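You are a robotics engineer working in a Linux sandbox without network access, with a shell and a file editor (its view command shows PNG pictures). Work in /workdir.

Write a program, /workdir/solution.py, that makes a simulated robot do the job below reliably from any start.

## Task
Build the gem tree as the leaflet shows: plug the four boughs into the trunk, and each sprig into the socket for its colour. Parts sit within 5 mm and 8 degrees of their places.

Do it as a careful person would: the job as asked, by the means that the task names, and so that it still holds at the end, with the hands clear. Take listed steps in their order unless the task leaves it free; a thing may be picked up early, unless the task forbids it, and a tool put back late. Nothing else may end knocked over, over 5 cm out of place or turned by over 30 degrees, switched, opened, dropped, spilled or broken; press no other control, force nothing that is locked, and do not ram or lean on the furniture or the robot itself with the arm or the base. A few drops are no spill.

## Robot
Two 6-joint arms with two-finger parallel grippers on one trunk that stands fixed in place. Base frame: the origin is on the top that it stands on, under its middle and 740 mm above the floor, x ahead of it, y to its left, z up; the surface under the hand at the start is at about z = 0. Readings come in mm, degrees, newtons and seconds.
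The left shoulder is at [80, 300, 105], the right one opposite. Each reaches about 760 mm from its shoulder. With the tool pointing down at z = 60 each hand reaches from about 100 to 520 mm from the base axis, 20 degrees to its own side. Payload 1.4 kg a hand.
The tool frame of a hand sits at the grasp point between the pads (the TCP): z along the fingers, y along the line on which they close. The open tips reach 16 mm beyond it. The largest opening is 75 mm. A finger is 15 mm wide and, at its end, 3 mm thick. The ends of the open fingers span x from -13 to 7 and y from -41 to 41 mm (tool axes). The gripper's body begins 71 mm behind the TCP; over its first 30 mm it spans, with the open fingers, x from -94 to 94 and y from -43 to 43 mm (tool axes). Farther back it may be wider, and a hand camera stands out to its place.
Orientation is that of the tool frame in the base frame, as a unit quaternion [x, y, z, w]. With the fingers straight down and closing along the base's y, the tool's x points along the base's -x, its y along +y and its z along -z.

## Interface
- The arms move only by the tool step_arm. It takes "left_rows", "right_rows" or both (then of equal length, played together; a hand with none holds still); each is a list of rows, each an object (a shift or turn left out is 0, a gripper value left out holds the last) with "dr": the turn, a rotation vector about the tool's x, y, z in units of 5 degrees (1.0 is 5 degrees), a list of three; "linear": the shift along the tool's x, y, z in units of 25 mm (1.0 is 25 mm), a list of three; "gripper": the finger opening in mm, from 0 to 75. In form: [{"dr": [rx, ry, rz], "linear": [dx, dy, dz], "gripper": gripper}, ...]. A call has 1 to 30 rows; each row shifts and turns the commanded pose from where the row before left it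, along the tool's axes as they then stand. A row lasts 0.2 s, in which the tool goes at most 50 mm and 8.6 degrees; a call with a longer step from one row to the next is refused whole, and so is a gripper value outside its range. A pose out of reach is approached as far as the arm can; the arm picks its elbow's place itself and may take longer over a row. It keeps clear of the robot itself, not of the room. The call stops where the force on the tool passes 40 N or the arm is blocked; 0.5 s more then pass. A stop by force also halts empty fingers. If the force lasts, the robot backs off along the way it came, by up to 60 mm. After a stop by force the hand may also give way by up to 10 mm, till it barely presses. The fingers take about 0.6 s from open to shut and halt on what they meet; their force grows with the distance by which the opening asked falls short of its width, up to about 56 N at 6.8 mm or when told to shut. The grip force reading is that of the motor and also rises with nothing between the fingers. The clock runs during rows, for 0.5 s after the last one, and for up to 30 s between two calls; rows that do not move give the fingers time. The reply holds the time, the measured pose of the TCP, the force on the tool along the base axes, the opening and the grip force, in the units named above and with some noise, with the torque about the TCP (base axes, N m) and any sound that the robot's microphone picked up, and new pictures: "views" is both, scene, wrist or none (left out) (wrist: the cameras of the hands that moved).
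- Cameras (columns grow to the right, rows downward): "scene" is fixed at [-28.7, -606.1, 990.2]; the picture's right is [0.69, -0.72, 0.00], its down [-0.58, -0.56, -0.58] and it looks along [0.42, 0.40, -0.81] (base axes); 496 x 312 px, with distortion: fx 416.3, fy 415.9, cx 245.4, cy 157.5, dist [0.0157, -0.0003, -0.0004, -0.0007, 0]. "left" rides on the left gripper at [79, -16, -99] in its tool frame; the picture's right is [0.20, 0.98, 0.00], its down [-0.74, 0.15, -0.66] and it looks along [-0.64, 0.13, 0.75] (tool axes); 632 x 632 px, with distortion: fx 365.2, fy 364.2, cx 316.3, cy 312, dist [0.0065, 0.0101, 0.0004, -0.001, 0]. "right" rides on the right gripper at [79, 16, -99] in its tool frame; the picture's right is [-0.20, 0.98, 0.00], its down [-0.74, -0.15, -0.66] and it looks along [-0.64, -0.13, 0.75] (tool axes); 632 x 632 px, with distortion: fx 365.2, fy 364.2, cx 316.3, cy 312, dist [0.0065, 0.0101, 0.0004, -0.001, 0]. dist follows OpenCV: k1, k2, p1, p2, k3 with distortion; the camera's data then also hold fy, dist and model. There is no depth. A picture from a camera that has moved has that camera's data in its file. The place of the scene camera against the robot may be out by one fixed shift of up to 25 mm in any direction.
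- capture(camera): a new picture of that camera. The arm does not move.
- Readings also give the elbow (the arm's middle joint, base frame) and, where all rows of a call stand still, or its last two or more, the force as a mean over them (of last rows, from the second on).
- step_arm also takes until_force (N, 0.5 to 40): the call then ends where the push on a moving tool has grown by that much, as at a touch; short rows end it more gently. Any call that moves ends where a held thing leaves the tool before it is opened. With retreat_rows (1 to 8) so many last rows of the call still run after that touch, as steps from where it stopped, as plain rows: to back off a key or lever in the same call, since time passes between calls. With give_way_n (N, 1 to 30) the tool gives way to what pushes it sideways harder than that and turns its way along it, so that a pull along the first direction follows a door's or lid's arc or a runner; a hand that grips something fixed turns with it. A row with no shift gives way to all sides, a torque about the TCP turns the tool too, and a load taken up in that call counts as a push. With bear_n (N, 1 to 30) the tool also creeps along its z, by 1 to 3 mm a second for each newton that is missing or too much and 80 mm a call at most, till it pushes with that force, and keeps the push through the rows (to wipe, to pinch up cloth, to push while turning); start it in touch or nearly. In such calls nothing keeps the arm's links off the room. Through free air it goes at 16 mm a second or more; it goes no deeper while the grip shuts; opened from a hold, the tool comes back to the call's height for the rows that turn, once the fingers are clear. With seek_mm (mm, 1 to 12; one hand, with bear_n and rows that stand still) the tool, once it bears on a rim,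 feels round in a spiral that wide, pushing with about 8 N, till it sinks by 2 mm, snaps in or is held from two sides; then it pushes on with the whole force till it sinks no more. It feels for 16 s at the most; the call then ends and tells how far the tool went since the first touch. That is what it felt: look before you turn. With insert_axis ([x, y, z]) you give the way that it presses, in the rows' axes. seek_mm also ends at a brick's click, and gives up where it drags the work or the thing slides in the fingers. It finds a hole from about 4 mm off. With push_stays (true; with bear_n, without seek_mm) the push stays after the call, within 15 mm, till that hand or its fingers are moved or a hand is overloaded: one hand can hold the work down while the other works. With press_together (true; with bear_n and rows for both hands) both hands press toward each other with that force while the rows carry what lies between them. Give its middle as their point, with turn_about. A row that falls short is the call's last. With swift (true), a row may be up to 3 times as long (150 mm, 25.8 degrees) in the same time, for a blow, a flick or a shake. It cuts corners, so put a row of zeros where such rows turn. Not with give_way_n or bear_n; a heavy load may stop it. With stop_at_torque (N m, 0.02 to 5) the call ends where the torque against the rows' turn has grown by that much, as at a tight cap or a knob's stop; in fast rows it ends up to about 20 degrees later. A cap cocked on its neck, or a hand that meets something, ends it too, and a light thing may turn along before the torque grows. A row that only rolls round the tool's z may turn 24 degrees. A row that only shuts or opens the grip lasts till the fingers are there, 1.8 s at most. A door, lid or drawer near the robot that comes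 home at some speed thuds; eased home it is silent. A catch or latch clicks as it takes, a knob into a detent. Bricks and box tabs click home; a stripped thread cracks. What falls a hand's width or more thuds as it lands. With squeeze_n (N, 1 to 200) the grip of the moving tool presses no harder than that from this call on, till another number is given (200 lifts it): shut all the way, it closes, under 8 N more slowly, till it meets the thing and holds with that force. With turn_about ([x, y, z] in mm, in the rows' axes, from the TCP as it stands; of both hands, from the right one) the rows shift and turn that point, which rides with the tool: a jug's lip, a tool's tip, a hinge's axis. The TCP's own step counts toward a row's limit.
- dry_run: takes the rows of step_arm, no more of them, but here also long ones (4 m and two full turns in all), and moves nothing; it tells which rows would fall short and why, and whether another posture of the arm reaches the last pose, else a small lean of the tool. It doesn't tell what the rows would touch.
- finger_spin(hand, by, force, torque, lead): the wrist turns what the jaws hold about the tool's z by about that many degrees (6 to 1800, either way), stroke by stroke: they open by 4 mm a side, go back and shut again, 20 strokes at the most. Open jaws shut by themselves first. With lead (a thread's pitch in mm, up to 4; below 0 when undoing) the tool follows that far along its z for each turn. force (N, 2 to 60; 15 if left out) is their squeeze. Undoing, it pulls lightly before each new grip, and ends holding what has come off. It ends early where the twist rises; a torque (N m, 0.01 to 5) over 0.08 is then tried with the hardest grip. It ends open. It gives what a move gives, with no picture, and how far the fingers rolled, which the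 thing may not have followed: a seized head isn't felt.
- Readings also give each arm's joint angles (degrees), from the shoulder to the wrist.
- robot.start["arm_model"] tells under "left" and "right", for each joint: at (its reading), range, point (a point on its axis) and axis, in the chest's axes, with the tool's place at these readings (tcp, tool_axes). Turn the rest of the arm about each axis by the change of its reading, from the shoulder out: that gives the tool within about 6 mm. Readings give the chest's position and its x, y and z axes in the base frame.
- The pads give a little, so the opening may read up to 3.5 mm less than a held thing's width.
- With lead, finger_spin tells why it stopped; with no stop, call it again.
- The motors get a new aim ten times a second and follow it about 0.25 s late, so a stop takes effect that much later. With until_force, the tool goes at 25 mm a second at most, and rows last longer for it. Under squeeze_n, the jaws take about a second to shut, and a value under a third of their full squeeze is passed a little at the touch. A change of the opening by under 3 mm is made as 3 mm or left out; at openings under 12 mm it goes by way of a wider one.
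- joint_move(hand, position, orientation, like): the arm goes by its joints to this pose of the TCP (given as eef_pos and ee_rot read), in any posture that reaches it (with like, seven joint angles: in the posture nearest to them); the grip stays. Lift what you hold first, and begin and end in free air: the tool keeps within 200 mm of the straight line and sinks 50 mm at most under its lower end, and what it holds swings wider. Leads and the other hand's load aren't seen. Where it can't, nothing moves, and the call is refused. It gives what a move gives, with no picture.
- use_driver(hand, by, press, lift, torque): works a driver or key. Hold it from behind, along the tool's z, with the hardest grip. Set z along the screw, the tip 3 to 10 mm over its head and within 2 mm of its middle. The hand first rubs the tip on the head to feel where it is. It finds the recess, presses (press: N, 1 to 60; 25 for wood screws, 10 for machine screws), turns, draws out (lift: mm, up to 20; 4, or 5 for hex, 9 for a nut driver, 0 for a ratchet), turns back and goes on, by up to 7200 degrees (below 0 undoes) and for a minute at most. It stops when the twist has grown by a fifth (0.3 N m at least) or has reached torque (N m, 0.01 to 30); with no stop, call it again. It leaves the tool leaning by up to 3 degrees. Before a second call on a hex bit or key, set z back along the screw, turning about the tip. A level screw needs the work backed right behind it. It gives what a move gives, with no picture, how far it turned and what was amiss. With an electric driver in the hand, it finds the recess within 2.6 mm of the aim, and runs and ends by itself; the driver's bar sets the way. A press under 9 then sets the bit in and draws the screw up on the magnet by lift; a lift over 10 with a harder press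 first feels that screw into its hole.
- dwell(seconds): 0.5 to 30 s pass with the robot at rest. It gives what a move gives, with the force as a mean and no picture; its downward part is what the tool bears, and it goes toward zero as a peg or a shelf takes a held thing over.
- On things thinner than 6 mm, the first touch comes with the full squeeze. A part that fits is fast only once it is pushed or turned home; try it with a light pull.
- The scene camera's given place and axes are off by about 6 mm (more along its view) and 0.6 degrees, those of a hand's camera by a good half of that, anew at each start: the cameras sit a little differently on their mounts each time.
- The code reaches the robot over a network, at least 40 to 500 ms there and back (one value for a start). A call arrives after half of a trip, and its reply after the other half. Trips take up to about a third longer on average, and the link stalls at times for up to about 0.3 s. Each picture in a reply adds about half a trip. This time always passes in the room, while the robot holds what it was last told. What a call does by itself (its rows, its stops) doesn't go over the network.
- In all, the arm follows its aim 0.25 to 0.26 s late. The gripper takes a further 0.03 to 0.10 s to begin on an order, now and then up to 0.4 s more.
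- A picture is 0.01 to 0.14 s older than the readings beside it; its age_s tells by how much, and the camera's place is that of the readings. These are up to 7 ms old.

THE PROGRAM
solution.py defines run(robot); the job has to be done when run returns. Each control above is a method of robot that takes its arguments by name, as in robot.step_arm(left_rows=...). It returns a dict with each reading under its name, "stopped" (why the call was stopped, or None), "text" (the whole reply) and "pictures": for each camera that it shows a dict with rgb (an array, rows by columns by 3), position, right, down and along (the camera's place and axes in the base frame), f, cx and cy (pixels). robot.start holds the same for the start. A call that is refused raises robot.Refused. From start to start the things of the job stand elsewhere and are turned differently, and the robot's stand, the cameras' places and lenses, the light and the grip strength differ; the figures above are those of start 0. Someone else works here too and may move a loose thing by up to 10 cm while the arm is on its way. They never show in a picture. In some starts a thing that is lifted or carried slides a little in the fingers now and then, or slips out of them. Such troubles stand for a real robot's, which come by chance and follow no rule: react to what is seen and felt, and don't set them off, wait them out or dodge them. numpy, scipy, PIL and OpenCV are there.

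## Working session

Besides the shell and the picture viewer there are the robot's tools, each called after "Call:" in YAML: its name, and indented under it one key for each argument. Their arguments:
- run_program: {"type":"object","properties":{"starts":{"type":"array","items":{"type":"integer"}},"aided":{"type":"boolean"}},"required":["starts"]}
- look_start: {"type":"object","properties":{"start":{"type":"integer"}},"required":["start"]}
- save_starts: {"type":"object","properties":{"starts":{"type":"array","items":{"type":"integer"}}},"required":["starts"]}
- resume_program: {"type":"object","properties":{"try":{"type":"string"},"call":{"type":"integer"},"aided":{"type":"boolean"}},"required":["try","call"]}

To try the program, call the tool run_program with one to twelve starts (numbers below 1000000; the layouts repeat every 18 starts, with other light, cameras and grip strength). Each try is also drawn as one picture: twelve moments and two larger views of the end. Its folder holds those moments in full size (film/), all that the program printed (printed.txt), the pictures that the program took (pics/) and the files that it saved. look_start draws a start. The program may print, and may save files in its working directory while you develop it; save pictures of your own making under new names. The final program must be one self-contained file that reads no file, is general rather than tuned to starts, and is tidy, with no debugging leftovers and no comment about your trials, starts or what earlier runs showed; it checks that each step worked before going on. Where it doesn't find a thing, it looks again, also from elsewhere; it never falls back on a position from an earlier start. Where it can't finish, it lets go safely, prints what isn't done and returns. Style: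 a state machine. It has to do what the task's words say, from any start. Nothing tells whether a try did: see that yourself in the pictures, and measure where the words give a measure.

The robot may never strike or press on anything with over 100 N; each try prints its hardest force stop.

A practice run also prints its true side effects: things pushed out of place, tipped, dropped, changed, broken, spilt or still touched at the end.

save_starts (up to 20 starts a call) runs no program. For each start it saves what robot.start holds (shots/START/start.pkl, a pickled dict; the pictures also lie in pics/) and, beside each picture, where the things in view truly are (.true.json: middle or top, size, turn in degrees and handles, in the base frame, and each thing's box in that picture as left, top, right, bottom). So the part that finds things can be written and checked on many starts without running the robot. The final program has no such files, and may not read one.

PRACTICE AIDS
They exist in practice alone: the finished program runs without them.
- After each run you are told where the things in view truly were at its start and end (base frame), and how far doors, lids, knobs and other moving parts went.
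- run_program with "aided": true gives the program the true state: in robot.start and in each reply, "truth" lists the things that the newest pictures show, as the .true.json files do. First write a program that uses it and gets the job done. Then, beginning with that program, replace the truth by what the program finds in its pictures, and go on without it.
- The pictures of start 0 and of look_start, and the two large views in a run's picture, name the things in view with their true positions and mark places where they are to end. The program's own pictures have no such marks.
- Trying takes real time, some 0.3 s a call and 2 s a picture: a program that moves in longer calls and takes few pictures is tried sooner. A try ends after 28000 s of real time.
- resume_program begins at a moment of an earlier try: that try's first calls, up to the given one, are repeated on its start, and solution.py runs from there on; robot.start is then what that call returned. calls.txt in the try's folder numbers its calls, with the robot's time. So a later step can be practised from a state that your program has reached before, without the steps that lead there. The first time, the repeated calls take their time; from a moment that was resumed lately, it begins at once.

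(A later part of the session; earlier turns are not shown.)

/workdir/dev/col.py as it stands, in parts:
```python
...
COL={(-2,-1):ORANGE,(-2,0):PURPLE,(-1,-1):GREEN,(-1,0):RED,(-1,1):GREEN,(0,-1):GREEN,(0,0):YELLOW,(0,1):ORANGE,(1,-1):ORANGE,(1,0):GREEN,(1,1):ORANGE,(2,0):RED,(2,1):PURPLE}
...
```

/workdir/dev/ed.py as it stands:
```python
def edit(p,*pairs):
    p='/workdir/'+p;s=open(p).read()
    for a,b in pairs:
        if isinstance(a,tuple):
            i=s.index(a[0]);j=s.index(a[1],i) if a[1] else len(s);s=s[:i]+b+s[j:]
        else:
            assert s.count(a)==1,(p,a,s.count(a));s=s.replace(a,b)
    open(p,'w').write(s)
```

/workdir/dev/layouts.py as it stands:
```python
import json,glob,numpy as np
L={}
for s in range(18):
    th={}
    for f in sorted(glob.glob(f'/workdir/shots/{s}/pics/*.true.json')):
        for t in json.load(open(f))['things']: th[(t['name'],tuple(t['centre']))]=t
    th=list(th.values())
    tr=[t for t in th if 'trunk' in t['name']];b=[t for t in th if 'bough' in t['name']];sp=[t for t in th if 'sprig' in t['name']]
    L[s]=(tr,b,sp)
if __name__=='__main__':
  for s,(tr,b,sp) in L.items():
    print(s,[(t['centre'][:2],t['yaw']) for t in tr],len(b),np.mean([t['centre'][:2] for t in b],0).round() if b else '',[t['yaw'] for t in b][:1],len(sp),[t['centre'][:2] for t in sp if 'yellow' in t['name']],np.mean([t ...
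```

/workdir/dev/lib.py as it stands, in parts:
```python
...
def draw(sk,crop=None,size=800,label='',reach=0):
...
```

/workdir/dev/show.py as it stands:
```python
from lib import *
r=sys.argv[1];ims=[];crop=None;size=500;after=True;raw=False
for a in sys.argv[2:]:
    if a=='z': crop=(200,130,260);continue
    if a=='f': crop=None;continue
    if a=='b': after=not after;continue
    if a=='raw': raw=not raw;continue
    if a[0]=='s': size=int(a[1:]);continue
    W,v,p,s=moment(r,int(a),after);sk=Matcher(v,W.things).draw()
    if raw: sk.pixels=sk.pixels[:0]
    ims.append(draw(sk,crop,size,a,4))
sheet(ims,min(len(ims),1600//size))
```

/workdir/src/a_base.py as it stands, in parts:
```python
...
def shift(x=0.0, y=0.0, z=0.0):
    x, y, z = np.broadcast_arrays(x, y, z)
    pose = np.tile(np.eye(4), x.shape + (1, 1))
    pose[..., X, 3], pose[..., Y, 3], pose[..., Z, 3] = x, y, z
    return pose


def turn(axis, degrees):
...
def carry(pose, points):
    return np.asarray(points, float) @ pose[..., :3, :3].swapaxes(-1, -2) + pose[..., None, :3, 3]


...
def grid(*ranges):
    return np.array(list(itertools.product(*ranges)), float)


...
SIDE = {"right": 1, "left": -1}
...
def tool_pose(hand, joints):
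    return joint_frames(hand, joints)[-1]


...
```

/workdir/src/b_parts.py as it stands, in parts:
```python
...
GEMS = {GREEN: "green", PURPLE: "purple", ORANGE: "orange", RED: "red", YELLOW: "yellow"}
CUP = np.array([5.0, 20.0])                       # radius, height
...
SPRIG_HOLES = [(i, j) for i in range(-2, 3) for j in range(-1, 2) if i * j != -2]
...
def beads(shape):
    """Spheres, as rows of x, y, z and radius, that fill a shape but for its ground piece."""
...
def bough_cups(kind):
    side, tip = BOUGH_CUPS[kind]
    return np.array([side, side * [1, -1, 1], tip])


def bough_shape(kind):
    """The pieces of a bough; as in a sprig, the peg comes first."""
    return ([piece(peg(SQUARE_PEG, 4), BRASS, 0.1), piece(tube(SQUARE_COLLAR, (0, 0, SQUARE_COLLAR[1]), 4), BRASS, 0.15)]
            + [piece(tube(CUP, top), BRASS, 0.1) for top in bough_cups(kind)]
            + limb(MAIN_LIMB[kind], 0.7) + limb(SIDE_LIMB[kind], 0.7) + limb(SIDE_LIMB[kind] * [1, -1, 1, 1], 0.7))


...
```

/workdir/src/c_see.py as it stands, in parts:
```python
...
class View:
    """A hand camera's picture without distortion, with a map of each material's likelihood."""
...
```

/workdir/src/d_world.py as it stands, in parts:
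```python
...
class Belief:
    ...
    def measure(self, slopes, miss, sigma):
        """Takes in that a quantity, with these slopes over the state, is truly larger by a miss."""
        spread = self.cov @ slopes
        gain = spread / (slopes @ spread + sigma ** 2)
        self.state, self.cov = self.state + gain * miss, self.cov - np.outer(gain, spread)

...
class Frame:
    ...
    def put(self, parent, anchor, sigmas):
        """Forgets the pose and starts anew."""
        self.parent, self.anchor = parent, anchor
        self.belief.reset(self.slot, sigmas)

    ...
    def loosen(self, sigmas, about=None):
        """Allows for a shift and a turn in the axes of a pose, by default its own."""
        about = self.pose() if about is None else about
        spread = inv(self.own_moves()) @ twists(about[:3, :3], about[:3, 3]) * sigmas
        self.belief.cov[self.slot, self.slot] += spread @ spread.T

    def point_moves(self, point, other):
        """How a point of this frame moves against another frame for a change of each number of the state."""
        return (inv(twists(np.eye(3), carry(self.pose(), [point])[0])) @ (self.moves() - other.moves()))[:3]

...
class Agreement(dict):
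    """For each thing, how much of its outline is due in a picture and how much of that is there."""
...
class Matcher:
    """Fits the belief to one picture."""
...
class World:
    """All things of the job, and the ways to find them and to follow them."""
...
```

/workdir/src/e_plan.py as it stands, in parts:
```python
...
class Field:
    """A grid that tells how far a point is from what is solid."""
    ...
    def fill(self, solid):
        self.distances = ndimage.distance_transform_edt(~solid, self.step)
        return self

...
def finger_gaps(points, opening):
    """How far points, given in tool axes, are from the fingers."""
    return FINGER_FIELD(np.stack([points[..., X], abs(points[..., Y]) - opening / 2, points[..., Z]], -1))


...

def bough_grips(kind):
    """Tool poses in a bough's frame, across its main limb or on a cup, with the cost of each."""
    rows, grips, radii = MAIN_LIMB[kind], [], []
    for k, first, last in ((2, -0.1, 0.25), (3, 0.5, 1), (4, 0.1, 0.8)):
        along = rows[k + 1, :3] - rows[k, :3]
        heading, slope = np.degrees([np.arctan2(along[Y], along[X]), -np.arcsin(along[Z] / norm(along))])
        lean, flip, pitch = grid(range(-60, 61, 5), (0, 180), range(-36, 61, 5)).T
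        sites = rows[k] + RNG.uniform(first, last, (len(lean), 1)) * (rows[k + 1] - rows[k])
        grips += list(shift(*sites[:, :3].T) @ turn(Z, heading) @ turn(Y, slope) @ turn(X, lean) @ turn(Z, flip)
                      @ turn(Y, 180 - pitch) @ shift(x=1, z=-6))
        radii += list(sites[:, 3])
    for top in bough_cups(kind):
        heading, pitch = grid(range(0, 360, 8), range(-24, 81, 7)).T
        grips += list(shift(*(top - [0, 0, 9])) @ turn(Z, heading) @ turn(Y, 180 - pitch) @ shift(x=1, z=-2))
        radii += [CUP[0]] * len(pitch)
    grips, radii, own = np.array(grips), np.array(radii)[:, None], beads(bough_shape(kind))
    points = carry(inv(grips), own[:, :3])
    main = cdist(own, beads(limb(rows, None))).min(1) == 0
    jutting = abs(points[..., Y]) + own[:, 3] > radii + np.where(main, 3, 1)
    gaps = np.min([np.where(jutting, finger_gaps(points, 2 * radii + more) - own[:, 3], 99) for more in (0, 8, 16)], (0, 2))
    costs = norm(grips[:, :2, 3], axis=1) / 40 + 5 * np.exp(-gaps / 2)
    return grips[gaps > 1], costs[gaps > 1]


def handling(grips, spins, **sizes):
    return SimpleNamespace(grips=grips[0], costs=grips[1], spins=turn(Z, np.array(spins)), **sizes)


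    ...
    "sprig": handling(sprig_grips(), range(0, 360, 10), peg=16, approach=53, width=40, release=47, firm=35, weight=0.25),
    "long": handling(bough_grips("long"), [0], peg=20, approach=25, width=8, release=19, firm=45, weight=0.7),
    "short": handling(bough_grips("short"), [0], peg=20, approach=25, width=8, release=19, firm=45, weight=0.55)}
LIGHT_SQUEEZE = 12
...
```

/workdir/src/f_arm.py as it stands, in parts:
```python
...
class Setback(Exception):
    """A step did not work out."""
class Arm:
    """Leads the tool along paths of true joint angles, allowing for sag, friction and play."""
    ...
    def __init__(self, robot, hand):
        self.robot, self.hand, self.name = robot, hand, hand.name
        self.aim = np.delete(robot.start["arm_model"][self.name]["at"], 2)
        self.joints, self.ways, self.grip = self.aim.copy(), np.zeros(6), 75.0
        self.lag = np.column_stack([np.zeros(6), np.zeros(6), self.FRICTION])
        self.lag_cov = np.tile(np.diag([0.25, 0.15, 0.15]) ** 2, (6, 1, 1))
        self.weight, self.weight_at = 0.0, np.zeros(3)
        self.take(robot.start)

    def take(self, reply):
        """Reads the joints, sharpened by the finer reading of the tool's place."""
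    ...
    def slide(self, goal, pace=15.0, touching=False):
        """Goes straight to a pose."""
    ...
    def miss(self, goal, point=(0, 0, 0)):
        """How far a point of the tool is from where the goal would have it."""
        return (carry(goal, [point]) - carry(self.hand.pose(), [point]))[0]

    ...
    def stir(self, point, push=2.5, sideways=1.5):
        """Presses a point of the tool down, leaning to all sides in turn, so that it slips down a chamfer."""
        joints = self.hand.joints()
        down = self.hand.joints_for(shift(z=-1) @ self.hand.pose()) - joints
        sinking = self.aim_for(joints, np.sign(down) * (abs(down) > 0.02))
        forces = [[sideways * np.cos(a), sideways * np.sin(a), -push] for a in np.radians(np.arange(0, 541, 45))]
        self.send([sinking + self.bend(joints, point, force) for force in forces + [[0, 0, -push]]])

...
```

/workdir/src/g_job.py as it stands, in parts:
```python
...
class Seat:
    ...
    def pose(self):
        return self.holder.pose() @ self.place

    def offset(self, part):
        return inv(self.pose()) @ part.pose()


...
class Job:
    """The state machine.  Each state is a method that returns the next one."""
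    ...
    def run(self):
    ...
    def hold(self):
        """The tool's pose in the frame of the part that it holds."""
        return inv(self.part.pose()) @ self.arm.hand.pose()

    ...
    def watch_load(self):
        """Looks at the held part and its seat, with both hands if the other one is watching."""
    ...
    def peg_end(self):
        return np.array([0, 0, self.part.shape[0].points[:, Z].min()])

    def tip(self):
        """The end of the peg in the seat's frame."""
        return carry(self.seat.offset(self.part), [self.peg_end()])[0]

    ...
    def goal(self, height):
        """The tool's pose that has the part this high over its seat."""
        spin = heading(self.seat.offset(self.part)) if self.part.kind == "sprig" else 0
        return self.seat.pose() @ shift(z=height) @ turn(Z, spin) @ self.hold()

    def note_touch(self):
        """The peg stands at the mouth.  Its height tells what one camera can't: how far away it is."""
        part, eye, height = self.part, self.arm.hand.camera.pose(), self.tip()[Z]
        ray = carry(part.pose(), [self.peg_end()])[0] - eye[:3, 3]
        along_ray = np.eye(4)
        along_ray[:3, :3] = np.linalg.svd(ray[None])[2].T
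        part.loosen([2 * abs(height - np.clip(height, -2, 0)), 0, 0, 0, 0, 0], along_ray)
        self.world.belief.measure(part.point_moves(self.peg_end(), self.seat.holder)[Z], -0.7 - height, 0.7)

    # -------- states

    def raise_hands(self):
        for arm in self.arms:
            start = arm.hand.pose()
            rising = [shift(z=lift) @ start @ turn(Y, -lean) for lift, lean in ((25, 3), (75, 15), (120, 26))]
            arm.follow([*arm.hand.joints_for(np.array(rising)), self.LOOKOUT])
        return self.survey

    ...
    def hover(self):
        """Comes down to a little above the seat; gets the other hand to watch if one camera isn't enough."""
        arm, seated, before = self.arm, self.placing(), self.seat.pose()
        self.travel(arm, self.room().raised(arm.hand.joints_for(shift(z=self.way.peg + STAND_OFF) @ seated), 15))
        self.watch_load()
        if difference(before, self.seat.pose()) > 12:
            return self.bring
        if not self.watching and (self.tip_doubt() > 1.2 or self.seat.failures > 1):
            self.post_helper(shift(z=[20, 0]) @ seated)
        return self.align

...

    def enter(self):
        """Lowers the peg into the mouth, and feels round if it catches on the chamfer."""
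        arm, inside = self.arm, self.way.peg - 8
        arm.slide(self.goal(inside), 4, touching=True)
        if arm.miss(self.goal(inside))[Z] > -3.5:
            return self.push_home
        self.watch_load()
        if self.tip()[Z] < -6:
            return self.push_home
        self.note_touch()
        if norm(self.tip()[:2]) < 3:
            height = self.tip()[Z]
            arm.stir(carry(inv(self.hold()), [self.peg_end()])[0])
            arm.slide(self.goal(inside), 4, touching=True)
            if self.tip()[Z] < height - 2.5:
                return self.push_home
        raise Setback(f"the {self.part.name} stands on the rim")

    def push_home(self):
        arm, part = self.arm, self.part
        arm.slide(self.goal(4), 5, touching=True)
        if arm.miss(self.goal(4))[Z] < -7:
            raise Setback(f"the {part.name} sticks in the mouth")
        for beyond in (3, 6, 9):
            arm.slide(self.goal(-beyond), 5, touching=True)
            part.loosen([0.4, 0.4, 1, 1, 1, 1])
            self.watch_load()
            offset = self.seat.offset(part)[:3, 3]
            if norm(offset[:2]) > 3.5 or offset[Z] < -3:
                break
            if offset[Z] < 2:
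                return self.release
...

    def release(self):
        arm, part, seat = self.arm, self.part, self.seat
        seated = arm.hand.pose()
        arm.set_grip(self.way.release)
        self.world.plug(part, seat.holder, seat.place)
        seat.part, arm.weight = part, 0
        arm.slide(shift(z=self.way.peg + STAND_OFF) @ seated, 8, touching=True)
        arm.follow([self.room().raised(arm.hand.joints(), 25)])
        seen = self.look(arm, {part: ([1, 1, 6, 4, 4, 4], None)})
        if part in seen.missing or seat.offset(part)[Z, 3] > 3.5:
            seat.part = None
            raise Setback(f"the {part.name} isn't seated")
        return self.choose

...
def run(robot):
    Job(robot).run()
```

```bash
cd /workdir; cut -c1-185 runs/013*/log.txt | grep -v "slide miss" | sed -n '12,110p'
```

```text
choose t=69 real=51 right open 74.9
reach t=69 real=52 right open 74.9 long bough grip [12.6  1.1 25.9] tilt 12
   pic 10r all 0.95/530 part 0.94/158 off [ -2.9   1.6 -54.7  -2.2  -0.8   0.4]
grasp t=76 real=57 right open 25.2
   pic 11r all 0.94/357 part 0.93/128 off [ 0.7 -1.1 -5.5  0.1  0.  -0.2]
  SETBACK the fingers didn't take the long bough
recover t=85 real=62 right open 13.8
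choose t=88 real=64 right open 18.7
reach t=88 real=65 right open 18.7 long bough grip [12.6  1.1 25.9] tilt 12
   pic 12r all 0.97/516 part 0.95/164 off [ -5.1  -0.6 -48.4  -1.1  -0.5   0.2]
grasp t=91 real=67 right open 24.7
   pic 13r all 0.94/348 part 0.94/126 off [-0.5  0.5 -2.7 -0.2 -0.2  0.1]
  SETBACK the fingers didn't take the long bough
recover t=99 real=73 right open 14.8
choose t=103 real=75 right open 19.0
reach t=103 real=76 right open 19.0 long bough grip [12.6  1.1 25.9] tilt 12
   pic 14r all 0.95/527 part 0.93/164 off [ -4.4  -0.4 -50.   -1.5  -0.4   0.3]
grasp t=106 real=78 right open 25.0
   pic 15r all 0.96/360 part 0.95/126 off [-0.7 -0.2 -6.  -0.3 -0.3  0.2]
lift t=115 real=84 right open 12.2
  SETBACK the right arm was stopped: stopped in row 6 (right hand): the held thing left the tool; the commanded pose is now the measured one
recover t=117 real=86 right open 0.0
choose t=120 real=88 right open 19.0
reach t=120 real=88 right open 19.0 long bough grip [ 53.8 -33.6  38.7] tilt 18
   pic 16r all 0.93/480 part 0.94/192 off [-19.1   3.9 -55.3  -0.2  -0.7   0.6]
grasp t=127 real=92 right open 25.0
   pic 17r all 0.89/658 part 0.92/201 off [-1.  -0.6 -6.3  0.   0.1  0. ]
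lift t=136 real=99 right open 10.7
   pic 18r all 0.91/559 MOVED long bough 5 part 0.94/194 holder 0.00/0 tip [142.1 181.9 -70.9] rot [-1.5  3.   5.1] slid [ 1.1  0.4  0.2 -1.8 -0.6 -3.5] doubt 0.53
bring t=143 real=105 right open 9.4
   pic 19r all 0.82/556 part 0.86/208 holder 0.73/185 tip [-29.4 -21.2 143.5] rot [9.  5.6 1.8] slid [ 1.1  0.3 -0.1 -1.1 -3.  -2.5] doubt 0.34
hover t=148 real=111 right open 9.4
   pic 20r all 0.87/645 part 0.89/196 holder 0.84/236 tip [ 2.2 -2.4 26.4] rot [ 0.   0.1 -0.3] slid [ 1.2  0.2 -0.  -1.2 -3.1 -2.5] doubt 0.26
align t=152 real=115 right open 9.4
   pic 21r all 0.85/685 part 0.82/197 holder 0.87/262 tip [-0.3 -0.1  3.3] rot [-0.1  0.1 -0. ] slid [ 1.1  0.2  0.1 -1.2 -3.2 -2.5] doubt 0.27
enter t=155 real=119 right open 9.4
push_home t=157 real=121 right open 9.4
   pic 22r all 0.91/669 part 0.86/166 holder 0.95/275 tip [ -0.6   0.2 -19.8] rot [ 0.4  0.5 -0. ] slid [ 1.   0.3  0.1 -1.  -3.  -2.5] doubt 0.35
release t=161 real=125 right open 9.4
   pic 23r all 0.89/658 part 0.93/210 holder 0.87/230 tip [ -0.6   0.2 -19.7] rot [-0.2  1.8 -0.2]
choose t=167 real=129 right open 19.2
reach t=167 real=129 right open 19.2 short bough grip [36.1 31.9 39.2] tilt 46
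   pic 24r all 0.89/624 part 0.87/222 off [-26.7   1.8 -52.1   0.2   0.3  -0.4]
grasp t=173 real=133 right open 25.2
   pic 25r all 0.85/661 part 0.84/228 off [-8.9  0.5 -4.8  0.1 -1.2 -0.3]
  SETBACK the fingers didn't take the short bough
recover t=191 real=148 right open 17.4
choose t=194 real=150 right open 18.7
reach t=194 real=151 right open 18.7 short bough grip [36.1 31.9 39.2] tilt 46
   pic 26r all 0.73/638 part 0.51/224 off [-23.9  -1.4 -50.2   0.3   0.3  -0.1]
grasp t=197 real=153 right open 24.7
   pic 27r all 0.70/659 part 0.43/226 off [-5.6 -1.8 -4.7  0.5 -0.6 -0.4]
  SETBACK the fingers didn't take the short bough
recover t=212 real=166 right open 15.6
choose t=215 real=168 right open 18.7
reach t=215 real=169 right open 18.7 short bough grip [36.1 31.9 39.2] tilt 46
   pic 28r all 0.69/625 part 0.44/224 off [-25.4   0.9 -49.3  -0.2  -0.1  -0.2]
grasp t=218 real=171 right open 24.7
   pic 29r all 0.74/663 MOVED short bough 4 part 0.57/226 off [-5.6  1.7  1.2  0.9  0.2  0.8]
  SETBACK the fingers didn't take the short bough
recover t=231 real=182 right open 16.4
choose t=235 real=183 right open 18.5
reach t=235 real=184 right open 18.5 short bough grip [36.1 31.9 39.2] tilt 46
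   pic 30r all 0.80/620 part 0.66/222 off [-24.8   1.2 -51.2   0.2   0.2  -0. ]
grasp t=238 real=186 right open 24.4
   pic 31r all 0.74/661 part 0.54/228 off [-3.   0.1 -2.3 -0.2  0.1  0.1]
  SETBACK the fingers didn't take the short bough
recover t=251 real=198 right open 15.9
choose t=254 real=199 right open 18.7
reach t=254 real=200 right open 18.7 short bough grip [36.1 31.9 39.2] tilt 46
   pic 32r all 0.78/624 part 0.64/221 off [-23.4  -0.2 -50.1   0.2   0.5  -0.1]
grasp t=258 real=202 right open 24.7
   pic 33r all 0.72/650 part 0.50/224 off [-2.6  0.5 -3.5 -0.   0.  -0.1]
  SETBACK the fingers didn't take the short bough
recover t=271 real=214 right open 14.8
choose t=274 real=216 right open 18.7
reach t=274 real=216 right open 18.7 short bough grip [36.1 31.9 39.2] tilt 46
   pic 34r all 0.77/624 part 0.61/227 off [-25.6  -1.4 -49.6   0.6   0.1  -0.4]
grasp t=277 real=220 right open 24.7
   pic 35r all 0.76/641 part 0.57/221 off [-3.   1.7 -2.5  0.4  0.   0.2]
  SETBACK the fingers didn't take the short bough
recover t=292 real=232 right open 13.3
choose t=295 real=234 right open 19.2
reach t=295 real=234 right open 19.2 short bough grip [36.1 31.9 39.2] tilt 46
   pic 36r all 0.81/627 part 0.67/221 off [-22.5  -3.6 -50.9   0.8   0.5  -0.7]
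grasp t=298 real=237 right open 25.2
   pic 37r all 0.75/640 part 0.56/222 off [-2.8 -0.3 -3.4  0.1 -0.  -0.2]
lift t=311 real=247 right open 10.4
   pic 38r all 0.89/674 part 0.94/256 holder 0.79/76 tip [  97.5 -277.  -112.1] rot [ -2.7   0.5 102. ] slid [-2.8  0.3 -1.6  0.6  1.5  1. ] doubt 0.46
bring t=318 real=254 right open 9.4
   pic 39r all 0.92/294 part 0.92/247 holder 0.00/0 tip [43.  37.2 87.6] rot [ 10.1 -11.4   0.2] slid [-2.9  0.4 -1.4  0.9  1.6  1.1] doubt 0.61
   pic 40l all 0.86/226 part 0.83/70 holder 0.84/94 tip [43.6 37.3 88.3] rot [ 10.2 -11.6   0.1] slid [-2.9  0.4 -1.4  0.9  1.7  1.1] doubt 0.44
hover t=325 real=274 right open 9.4
   pic 41r all 0.95/508 part 0.91/257 holder 0.98/166 tip [ 2.   2.8 24. ] rot [ 0.3 -0.4  0.2] slid [-2.9  0.3 -1.4  0.9  1.7  1. ] doubt 0.30
   pic 42l all 0.86/223 part 0.75/67 holder 0.89/93 tip [ 1.9  3.  24.2] rot [ 0.3 -0.4  0.3] slid [-2.9  0.3 -1.3  0.9  1.7  1. ] doubt 0.25
align t=337 real=282 right open 9.4
   pic 43r all 0.91/550 part 0.91/242 holder 0.96/204 tip [-0.6 -0.9  3.7] rot [-0.1  0.1  0.1] slid [-3.   0.3 -1.4  0.9  1.7  1. ] doubt 0.29
   pic 44l all 0.86/215 part 0.75/63 holder 0.88/93 tip [-0.7 -0.9  3.8] rot [-0.1  0.1  0. ] slid [-2.9  0.3 -1.3  0.9  1.7  1. ] doubt 0.26
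   pic 45r all 0.92/554 part 0.92/246 holder 0.97/207 tip [-0.2 -0.4  4.6] rot [-0.   0.   0.1] slid [-3.   0.3 -1.4  0.9  1.7  1. ] doubt 0.27
```

```bash
cd /workdir; cut -c1-150 runs/013*/log.txt | sed -n '15,22p'; cut -c1-150 runs/013*/log.txt | grep -A26 "^grasp t=173"; cd dev; python3 show.py 13 z s400 11 15 25 27 f 16 z raw 11 15 25
```

```text
grasp t=76 real=57 right open 25.2
     slide miss [-1.5  1.2 -1. ] F [-0.1  0.   0.9]
     slide miss [-0.7 -0.5 -1.1] F [ 0.1 -0.7  0.4]
   pic 11r all 0.94/357 part 0.93/128 off [ 0.7 -1.1 -5.5  0.1  0.  -0.2]
     slide miss [ 0.2 -0.4 -0.6] F [0.5 0.  1.4]
  SETBACK the fingers didn't take the long bough
recover t=85 real=62 right open 13.8
     slide miss [ 1.4 -0.6  6.8] F [ 0.3  0.4 -0.1]
grasp t=173 real=133 right open 25.2
     slide miss [ 0.1  1.  -0.7] F [-0.1 -0.5  0.3]
     slide miss [-1.3 -2.2 -5.2] F [-0.3 -0.2  1.9]
   pic 25r all 0.85/661 part 0.84/228 off [-8.9  0.5 -4.8  0.1 -1.2 -0.3]
     slide miss [ 1.2 -2.7 -1.7] F [-1.   0.1  1.4]
     slide miss [ 1.9 -2.3  0.1] F [-0.2 -0.5  0.7]
     slide miss [ 1.7 -2.   0.1] F [-2.6  1.4 -0.6]
     slide miss [ 2.  -1.9  0.3] F [-1.1  1.6  0.5]
     slide miss [ 2.  -1.9  0.3] F [-1.2  0.6  0.5]
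     slide miss [ 1.9 -1.9  0.2] F [-1.1  1.4 -0.6]
  SETBACK the fingers didn't take the short bough
recover t=191 real=148 right open 17.4
     slide miss [-1.6  2.4  4.3] F [-0.5  0.3 -0.5]
choose t=194 real=150 right open 18.7
reach t=194 real=151 right open 18.7 short bough grip [36.1 31.9 39.2] tilt 46
   pic 26r all 0.73/638 part 0.51/224 off [-23.9  -1.4 -50.2   0.3   0.3  -0.1]
grasp t=197 real=153 right open 24.7
     slide miss [-2.1  3.5  0.3] F [ 1.6 -1.6  0.5]
     slide miss [-2.2  0.8 -3.6] F [0.1 0.3 0.2]
   pic 27r all 0.70/659 part 0.43/226 off [-5.6 -1.8 -4.7  0.5 -0.6 -0.4]
     slide miss [0.6 0.9 1.2] F [-1.3  0.2  1. ]
     slide miss [0.6 1.  0.2] F [-1.3  0.7 -1. ]
     slide miss [0.4 0.6 0.8] F [-1.1  1.4  0.6]
  SETBACK the fingers didn't take the short bough
recover t=212 real=166 right open 15.6
     slide miss [1.  0.1 4.5] F [ 0.1  0.2 -0.9]
choose t=215 real=168 right open 18.7
```

View /workdir/v/a.png

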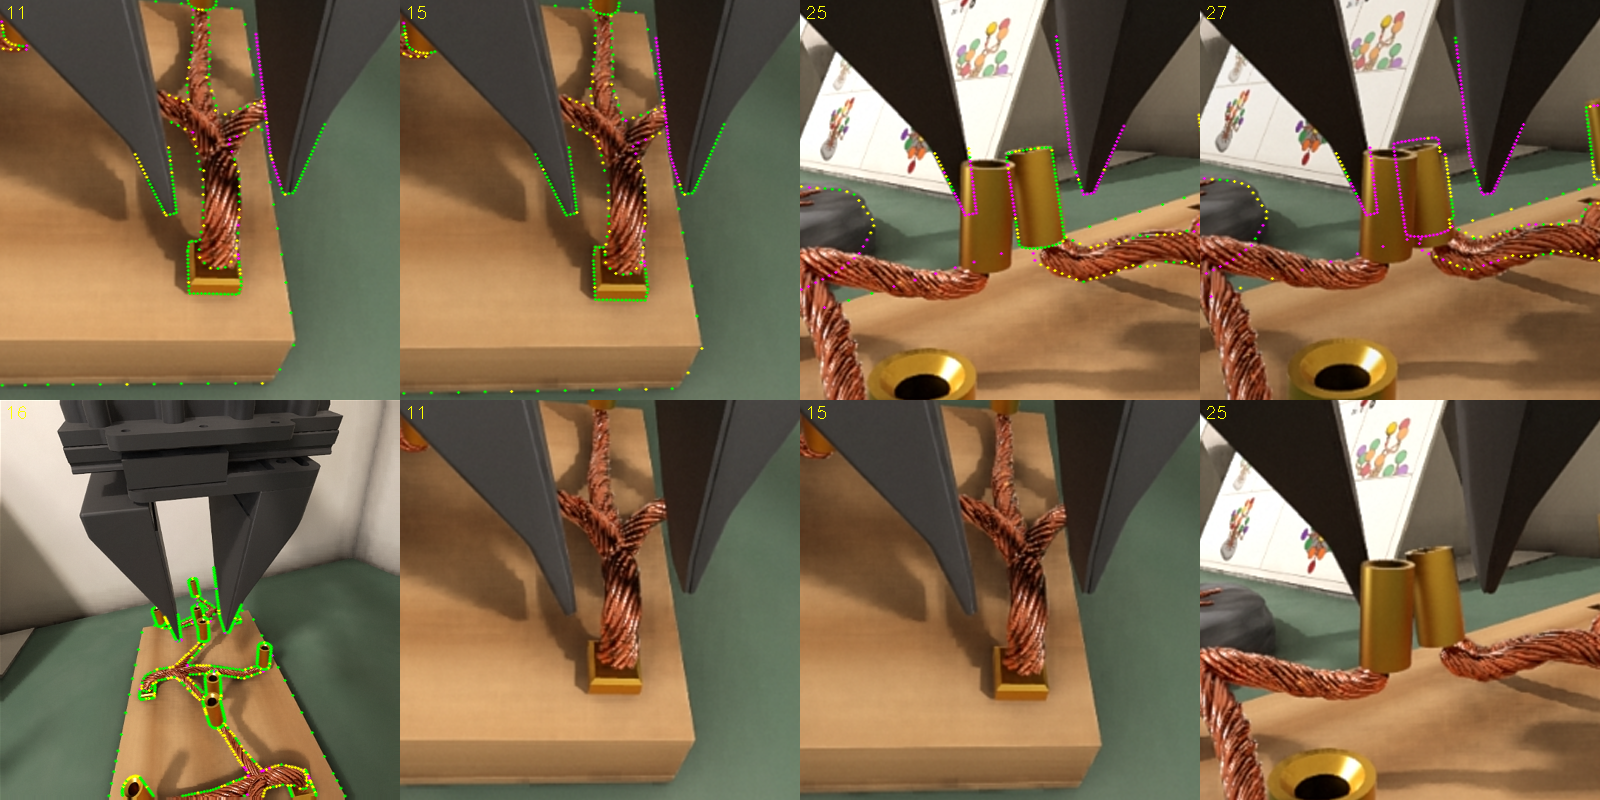

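```bash
cd /workdir; cat > dev/sum.py <<'E'
import sys,re,glob
# compact digest of a log: one line per part
def digest(f):
    out=[];cur=''
    for l in open(f):
        l=l.rstrip();w=l.split()
        if l.startswith('reach'):
            out.append(cur);m=re.search(r't=(\d+) real=\d+ (\w)\w+ open \S+ (\w+) (\w+) grip (\[.*\]) tilt (\d+)',l);cur=f'{m[1]} {m[2]} {m[3]} {m[5] if m[4]=="bough" else ""} {m[6]}°';st='reach'
        elif not l.startswith(' '):
            st=w[0]
            if st in('survey','study_trunk','search_part','inspect','put_down','finish'): cur+=f' <{st}>'
            if st=='lift': cur+=f' open{w[-1]}'
        elif w[0]=='pic':
            m=re.search(r'pic (\d+)(\w) all (\S+)/',l)
            if float(m[3])<.72 and st!='survey': cur+=f' [{m[1]}{m[2]} all{m[3]}]'
            for x in re.findall(r'MISSING [a-z ]+?(?= MOVED| MISSING| part|$)|MOVED [a-z ]+\d+',l): cur+=f' [{m[1]} {x}]' if st!='survey' else ''
            t=re.search(r'tip (\[.*?\])',l);d=re.search(r'doubt (\S+)',l);t=t and re.sub(r' +',' ',t[1]).replace('[ ','[')
            if st=='hover' and d: cur+=f' h{m[1]}{m[2]}:{d[1]}'
            if st in('enter','push_home') and t: cur+=f' {st[0]}{m[1]}{m[2]}{t}'
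            if st=='align': cur+=' a'
            if st=='release': cur+=f' REL{t}'
        elif w[0]=='stir': cur+=' '+re.sub(r' +',' ',l.strip())
        elif w[0]=='SETBACK': cur+=' !!'+' '.join(w[1:])[:70]+'!!'
    out.append(cur);return out
if __name__=='__main__':
    for r in sys.argv[1:]:
        for f in sorted(glob.glob(f'/workdir/runs/{int(r.split(":")[0]):03d}_start'+(r.split(':')[1] if ':' in r else '*')+'/log.txt')):
            print(f.split('/')[-2]);print('\n'.join(digest(f)))
E
python3 dev/sum.py 13 | tail -12;  grep -A1 "^bring" runs/013*/log.txt | grep -o "slid.*" | tail -10
```

```text
254 r short [36.1 31.9 39.2] 46° !!the fingers didn't take the short bough!!
274 r short [36.1 31.9 39.2] 46° !!the fingers didn't take the short bough!!
295 r short [36.1 31.9 39.2] 46° open10.4 h41r:0.30 h42l:0.25 a a a a p47r[0.2 -0.1 -19.9] p48l[0.1 -0. -19.8] REL[-0.3 0.2 -19.7]
365 r short [39.  32.7 39.7] 32° open9.6 [52 MOVED short bough 11] [53 MOVED short bough 9] h54r:0.27 a p56r[0.2 0.3 -19.6] REL[-0.4 0.1 -19.8]
420 r green  30° open40.6 h62r:0.64 a p64r[0.1 -0.4 -15.6] REL[0.1 0.1 -15.9]
465 r green  24° open40.6 h70r:0.64 a p72r[0.2 -0.4 -15.5] REL[-0. 0.1 -16. ]
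517 r purple  24° open40.6 h78r:0.64 a a p81r[0.1 0.1 -15.9] REL[0.1 0.1 -16. ]
570 r orange  30° open40.3 h87r:0.65 a p89r[0.5 0.3 -15.6] REL[0.1 -0.1 -16. ]
620 r orange  30° open40.6 h95r:0.63 a p97r[0.4 0.8 -15.4] REL[0.1 -0. -16. ]
666 r orange  36° open41.1 h103r:0.68 a e105r[2.5 1.3 -0.1] !!the orange sprig stands on the rim!! h106r:0.79 a a p109r[-0.4 -0.3 -15.5] REL[-0.1 0. -16. ]
734 r orange  36° open41.1 h115r:0.66 a p117r[0.1 -0.2 -15. ] REL[0.1 0. -15.9]
778 r red  30° open40.6 h123r:0.66 a e125r[1.2 -0.6 -5.3] !!the red sprig stands on the rim!! h126r:0.84 a p128r[-1.4 -1.1 -12.5] p129r[-1.2 -1.6 -12.9] p130r[-0.4 -3.4 -12.9] !!the red sprig didn't go home!!
slid [-2.9  0.4 -1.4  0.9  1.6  1.1] doubt 0.61
slid [-2.5  0.6 -7.3  5.  -3.3  7.5] doubt 0.31
slid [ 0.3  0.3 -0.4 -0.8 -1.4  0.3] doubt 0.71
slid [-0.2  0.5  1.9  1.1  0.1 -0.4] doubt 0.71
slid [-3.7  0.2 -1.4  0.2 -1.3  0. ] doubt 0.73
slid [ 0.7  0.2  0.1  1.4  0.4 -0.6] doubt 0.70
slid [-0.6  0.2  1.3  1.1 -1.  -0.5] doubt 0.70
slid [ 0.4  0.3  0.8 -0.4 -0.5  0.5] doubt 0.76
slid [-0.7  0.  -0.4 -1.8 -1.2  1.3] doubt 0.73
slid [ 0.1  0.1  0.3  0.  -0.4  0.2] doubt 0.75
```

```bash
cd /workdir; cut -c1-190 runs/013*/log.txt | tail -32; cd dev; python3 show.py 13 z s400 124 125 127 128 130 104 105 f 128
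```

```text
   pic 121r all 0.89/170 part 0.98/52 holder 0.00/0 tip [ 175.4 -205.5 -143.2] rot [-0.6  1.2  0. ] slid [-0.4  0.2 -0.4  0.5 -0.5 -0. ] doubt 0.66
bring t=804 real=711 right open 40.3
   pic 122r all 0.89/406 part 0.98/52 holder 0.89/130 tip [  34.5 -107.   105.4] rot [-10.   19.1   0. ] slid [ 0.1  0.1  0.3  0.  -0.4  0.2] doubt 0.75
hover t=813 real=721 right open 39.8
   pic 123r all 0.91/505 part 0.94/51 holder 0.92/144 tip [ 1.   0.9 22.7] rot [-0.9  0.4  0. ] slid [ 0.1  0.2  0.5  0.6 -0.8  0.1] doubt 0.66
align t=817 real=725 right open 39.8
     slide miss [ 0.8  0.9 -1.9] F [1.  0.4 0.7]
     slide miss [-0.5 -0.3  1.1] F [0.3 0.4 0.6]
   pic 124r all 0.90/474 part 0.89/44 holder 0.93/136 tip [-0.2 -0.1  2.6] rot [ 0.1 -0.3 -0. ] slid [ 0.   0.2  0.7  0.5 -0.8  0.2] doubt 0.73
enter t=821 real=729 right open 39.8
     slide miss [ 1.  -0.1 -5.8] F [-0.9  1.8  2.6]
   pic 125r all 0.88/431 part 0.76/25 holder 0.88/123 tip [ 1.2 -0.6 -5.3] rot [-0.2  0.4 -0. ] slid [-0.2  0.1  0.8  0.3 -0.6  0.2] doubt 0.80
  SETBACK the red sprig stands on the rim
recover t=824 real=735 right open 39.8
     slide miss [-0.6 -0.5  1.3] F [ 0.1 -1.3 -1.2]
hover t=827 real=738 right open 39.8
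   pic 126r all 0.87/512 part 0.94/54 holder 0.85/150 tip [-0.9 -0.4 20.9] rot [0.1 0.4 0. ] slid [-2.5 -0.5  5.7  0.5 -0.   0.1] doubt 0.84
align t=830 real=740 right open 39.8
     slide miss [ 0.7 -0.2 -1.4] F [1.  1.2 0.4]
     slide miss [-0.2 -0.   0. ] F [-0.4 -0.3  0.8]
   pic 127r all 0.90/491 part 0.96/44 holder 0.85/142 tip [-0.2 -0.   3.5] rot [ 0.1 -0.2 -0. ] slid [-2.6 -0.5  5.6  0.2 -0.   0.2] doubt 0.86
enter t=834 real=746 right open 39.8
     slide miss [-1.7 -0.6 -3.4] F [0.8 0.7 0.6]
push_home t=836 real=751 right open 39.8
     slide miss [-1.5 -0.6 -2.5] F [0.2 1.2 0.8]
     slide miss [-0.6 -0.6 -6.3] F [0.  0.5 3.6]
   pic 128r all 0.86/430 part 0.73/12 holder 0.84/115 tip [ -1.4  -1.1 -12.5] rot [-0.1  1.2 -0. ] slid [-2.7 -0.6  5.8  0.1 -0.1  0.3] doubt 1.07
     slide miss [-0.6 -0.3 -8.7] F [-1.2  0.   4.8]
   pic 129r all 0.85/422 part 0.73/10 holder 0.75/112 tip [ -1.2  -1.6 -12.9] rot [-0.2  1.2 -0. ] slid [-2.7 -0.7  5.9  0.3 -0.2  0.3] doubt 1.20
     slide miss [ -0.8  -1.  -11.5] F [-3.1  1.6  8.8]
   pic 130r all 0.81/422 part 0.78/18 holder 0.65/104 tip [ -0.4  -3.4 -12.9] rot [-3.  3. -0.] slid [-2.6  0.5  6.5  2.9 -0.9 -1.3] doubt 1.10
  SETBACK the red sprig didn't go home
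```

View /workdir/v/a.png

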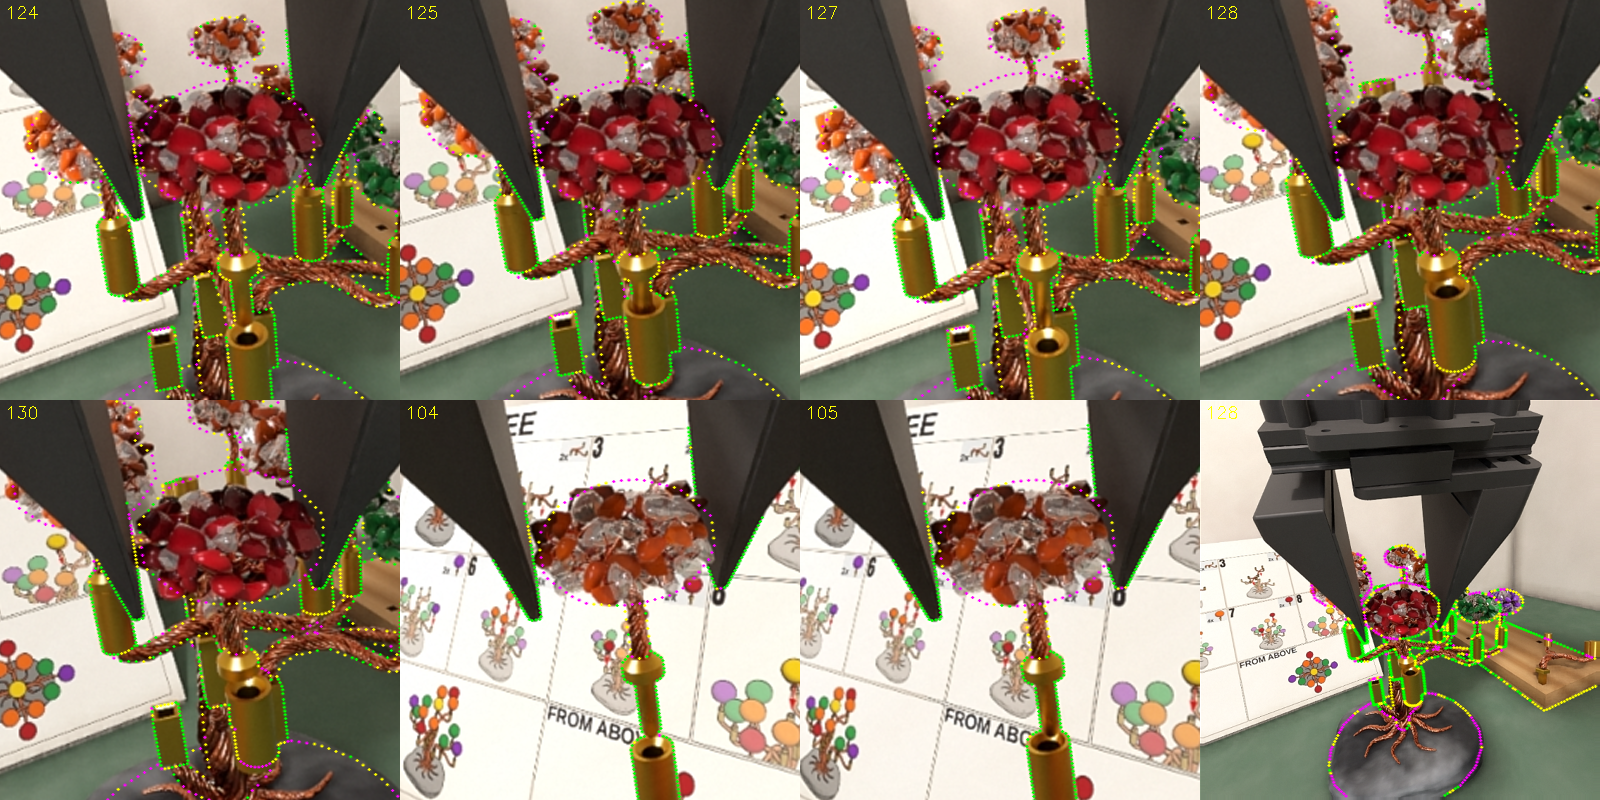

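```bash
cd /workdir/dev; python3 - <<'E'
from ed import edit
edit('src/e_plan.py',
(('def bough_grips','def handling'),'''def bough_grips(kind):
    """Tool poses in a bough's frame, on one of its cups, with the cost of each."""
    heading, pitch = grid(range(0, 360, 6), range(-24, 81, 6)).T
    round_cup = shift(z=-9) @ turn(Z, heading) @ turn(Y, 180 - pitch) @ shift(x=1, z=-2)
    grips, own = (shift(*bough_cups(kind).T)[:, None] @ round_cup).reshape(-1, 4, 4), beads(bough_shape(kind))
    points = carry(inv(grips), own[:, :3])
    jutting = abs(points[..., Y]) + own[:, 3] > CUP[0] + 1
    gaps = np.min([np.where(jutting, finger_gaps(points, opening) - own[:, 3], 99) for opening in (10, 18, 26)], (0, 2))
    costs = norm(grips[:, :2, 3], axis=1) / 40 + 5 * np.exp(-gaps / 2)
    return grips[gaps > 1.5], costs[gaps > 1.5]


'''),
('width=8, release=19, firm=45, weight=0.7','width=10, release=19, firm=45, weight=0.7'),
('width=8, release=19, firm=45, weight=0.55','width=10, release=19, firm=45, weight=0.55'))
edit('src/g_job.py',
(('    def enter(self)','    def release(self)'),'''    def enter(self):
        """Lowers the peg into the mouth, and feels round if it catches there."""
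        arm, inside = self.arm, self.way.peg - 8
        arm.slide(self.goal(inside), 4, touching=True)
        if arm.miss(self.goal(inside))[Z] > -3.5:
            return self.push_home
        self.watch_load()
        height = self.tip()[Z]
        if norm(self.tip()[:2]) < 3.5:
            arm.stir(carry(inv(self.hold()), [self.peg_end()])[0])
            arm.slide(self.goal(inside - 2), 4, touching=True)
            if self.tip()[Z] < height - 2.5:
                return self.push_home
        self.note_touch()
        raise Setback(f"the {self.part.name} stands on the rim")

    def push_home(self):
        arm, part = self.arm, self.part
        arm.slide(self.goal(3), 5, touching=True)
        for beyond in (3, 6):
            if arm.miss(self.goal(-beyond))[Z] < -14:
                break
            arm.slide(self.goal(-beyond), 5, touching=True)
            part.loosen([0.4, 0.4, 1, 1, 1, 1])
            self.watch_load()
            if norm(self.seat.offset(part)[:3, 3]) < 2.2:
                return self.release
        self.doubt_distance(4)
        raise Setback(f"the {part.name} didn't go home")

'''),
(('    def note_touch','    # -------- states'),'''    def doubt_distance(self, sigma):
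        """Allows for the held part being nearer to the hand's camera, or farther."""
        along_ray = np.eye(4)
        along_ray[:3, :3] = np.linalg.svd([(self.part.pose() - self.arm.hand.camera.pose())[:3, 3]])[2].T
        self.part.loosen([sigma, 0, 0, 0, 0, 0], along_ray)

    def note_touch(self):
        """The peg stands at the mouth.  Its height tells what one camera can't: how far away it is."""
        height = self.tip()[Z]
        self.doubt_distance(2 * abs(height - np.clip(height, -2, 0)))
        self.world.belief.measure(self.part.point_moves(self.peg_end(), self.seat.holder)[Z], -0.7 - height, 1)

'''),
('self.seat.failures > 1','self.seat.failures'))
E
cat > simplan.py <<'E'
from lib import *
from layouts import L
from col import COL
def place(W,s):
    tr,b,sp=L[s];Z6=np.zeros(6);t=tr[0]
    W.trunk.put(W.table,shift(*t['centre'][:2])@turn(Z,t['yaw']),Z6)
    l=[x for x in b if 'long' in x['name']][0];yaw=l['yaw']+90;R=turn(Z,yaw)[:2,:2]
    ls=np.array([x['centre'][:2] for x in b if 'long' in x['name']]);ss=np.array([x['centre'][:2] for x in b if 'short' in x['name']])
    c=ls.mean(0)+R@[40.9,0] if len(ls)==2 else ss.mean(0)-R@[40.9,0]
    W.bough_board.put(W.table,shift(*c)@turn(Z,yaw),Z6)
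    y=[x for x in sp if 'yellow' in x['name']][0];W.sprig_board.put(W.table,shift(*y['centre'][:2])@turn(Z,y['yaw']+90),Z6)
    for p,ij in zip(W.sprigs,SPRIG_HOLES): p.sort=COL[ij];p.name=GEMS[p.sort]+' sprig'
    F=Field((-150,-1000,0),(900,800,380),12);C=F.cells;x0=max(t['centre'][0]+105,y['centre'][0]+165)
    solid=(abs(C[...,1]-t['centre'][1]-130)<210)&(C[...,0]>x0)&(C[...,2]<np.minimum(60+1.8*(C[...,0]-x0),300))
    solid|=(abs(C[...,1]-y['centre'][1]-220)<85)&(abs(C[...,0]-370)<100)&(C[...,2]<100)
    W.clutter=F.fill(solid)
def reply(name,q,o): return {f'{name}_joint angles':np.insert(q,2,0),f'{name}_eef_pos':tool_pose(name,q)[:3,3],f'{name}_opening':o,f'{name}_force':[0,0,0],'stopped':None}
class Rob:
    def __init__(s):
        s.start={'arm_model':{n:{'at':np.insert(Job.LOOKOUT,2,0)} for n in SIDE}}
        for n in SIDE: s.start.update(reply(n,Job.LOOKOUT,75))
J=[]
def send(self,aims,look=False,**o):
    self.aim=aims[-1];self.take(reply(self.name,aims[-1].copy(),self.grip or J[-1].way.width))
Arm.send=send;Arm.FRICTION=np.zeros(6);Arm.SOFTNESS=np.zeros(6);Arm.learn_lag=lambda *a:None
def pic(self):
    v=View.__new__(View);v.focal=np.array([365.,365]);v.centre=np.array([316.,316]);v.size=np.array([632,632]);v.hand,v.reading=self.hand,self.hand.reading;return v
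Arm.picture=pic
def obs(self,view,doubts=None):
    m=Matcher(view,self.things);sk=m.draw();d=np.bincount(sk.owner,sk.weights,len(m.things));a=Agreement(zip(m.things,np.c_[d,d]));a.missing=[];a.gems={};return a
World.observe=obs;World.learn_colours=lambda *a:None;Job.tip_doubt=lambda s:0
OUT=[]
_pp=plan_picks
def plan_picks(*a,**k):
    for p in _pp(*a,**k): PL.append(p);yield p
PL=[]
_r=Job.reach
def reach(self):
    c=[p.cost for p in PL if p.grip is self.grip][0];PL.clear();OUT.append(f' {self.arm.name[0]}{c:.0f}'+('T' if self.part.kind!='sprig' and self.grip[0,3]>70 else ''));return _r(self)
Job.reach=reach
_h=Job.post_helper
def ph(self,p): _h(self,p);OUT.append('+' if self.watching else '-')
Job.post_helper=ph
def sim(s):
    j=Job(Rob());J.append(j);place(j.world,s);j.strayed=[];j.raise_hands=j.study_trunk;j.SETBACKS=4;OUT.clear();t0=time.time();j.run();print(s,''.join(OUT),round(time.time()-t0),flush=True)
if __name__=='__main__':
    for s in sys.argv[1:]: sim(int(s))
E
export OMP_NUM_THREADS=1 OPENBLAS_NUM_THREADS=1; (timeout 560 python3 simplan.py 0 1 2 3 4 5 6 7 8 > /tmp/a.txt 2>&1 &  timeout 560 python3 simplan.py 9 10 11 12 13 14 15 16 17 > /tmp/b.txt 2>&1; wait); cat /tmp/a.txt /tmp/b.txt | grep -v "is built" | cut -c1-200
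```

```text
Traceback (most recent call last):
  File "/workdir/dev/simplan.py", line 47, in <module>
    for s in sys.argv[1:]: sim(int(s))
                           ~~~^^^^^^^^
  File "/workdir/dev/simplan.py", line 45, in sim
    j=Job(Rob());J.append(j);place(j.world,s);j.strayed=[];j.raise_hands=j.study_trunk;j.SETBACKS=4;OUT.clear();t0=time.time();j.run();print(s,''.join(OUT),round(time.time()-t0),flush=True)
                                                                                                                               ~~~~~^^
  File "/workdir/src/g_job.py", line 66, in run
    state = state()
  File "/workdir/dev/simplan.py", line 39, in reach
    c=[p.cost for p in PL if p.grip is self.grip][0];PL.clear();OUT.append(f' {self.arm.name[0]}{c:.0f}'+('T' if self.part.kind!='sprig' and self.grip[0,3]>70 else ''));return _r(self)
      ~~~~~~~~~~~~~~~~~~~~~~~~~~~~~~~~~~~~~~~~~~~^^^
IndexError: list index out of range
Traceback (most recent call last):
  File "/workdir/dev/simplan.py", line 47, in <module>
    for s in sys.argv[1:]: sim(int(s))
                           ~~~^^^^^^^^
  File "/workdir/dev/simplan.py", line 45, in sim
    j=Job(Rob());J.append(j);place(j.world,s);j.strayed=[];j.raise_hands=j.study_trunk;j.SETBACKS=4;OUT.clear();t0=time.time();j.run();print(s,''.join(OUT),round(time.time()-t0),flush=True)
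                                                                                                                               ~~~~~^^
  File "/workdir/src/g_job.py", line 66, in run
    state = state()
  File "/workdir/dev/simplan.py", line 39, in reach
    c=[p.cost for p in PL if p.grip is self.grip][0];PL.clear();OUT.append(f' {self.arm.name[0]}{c:.0f}'+('T' if self.part.kind!='sprig' and self.grip[0,3]>70 else ''));return _r(self)
      ~~~~~~~~~~~~~~~~~~~~~~~~~~~~~~~~~~~~~~~~~~~^^^
IndexError: list index out of range
```

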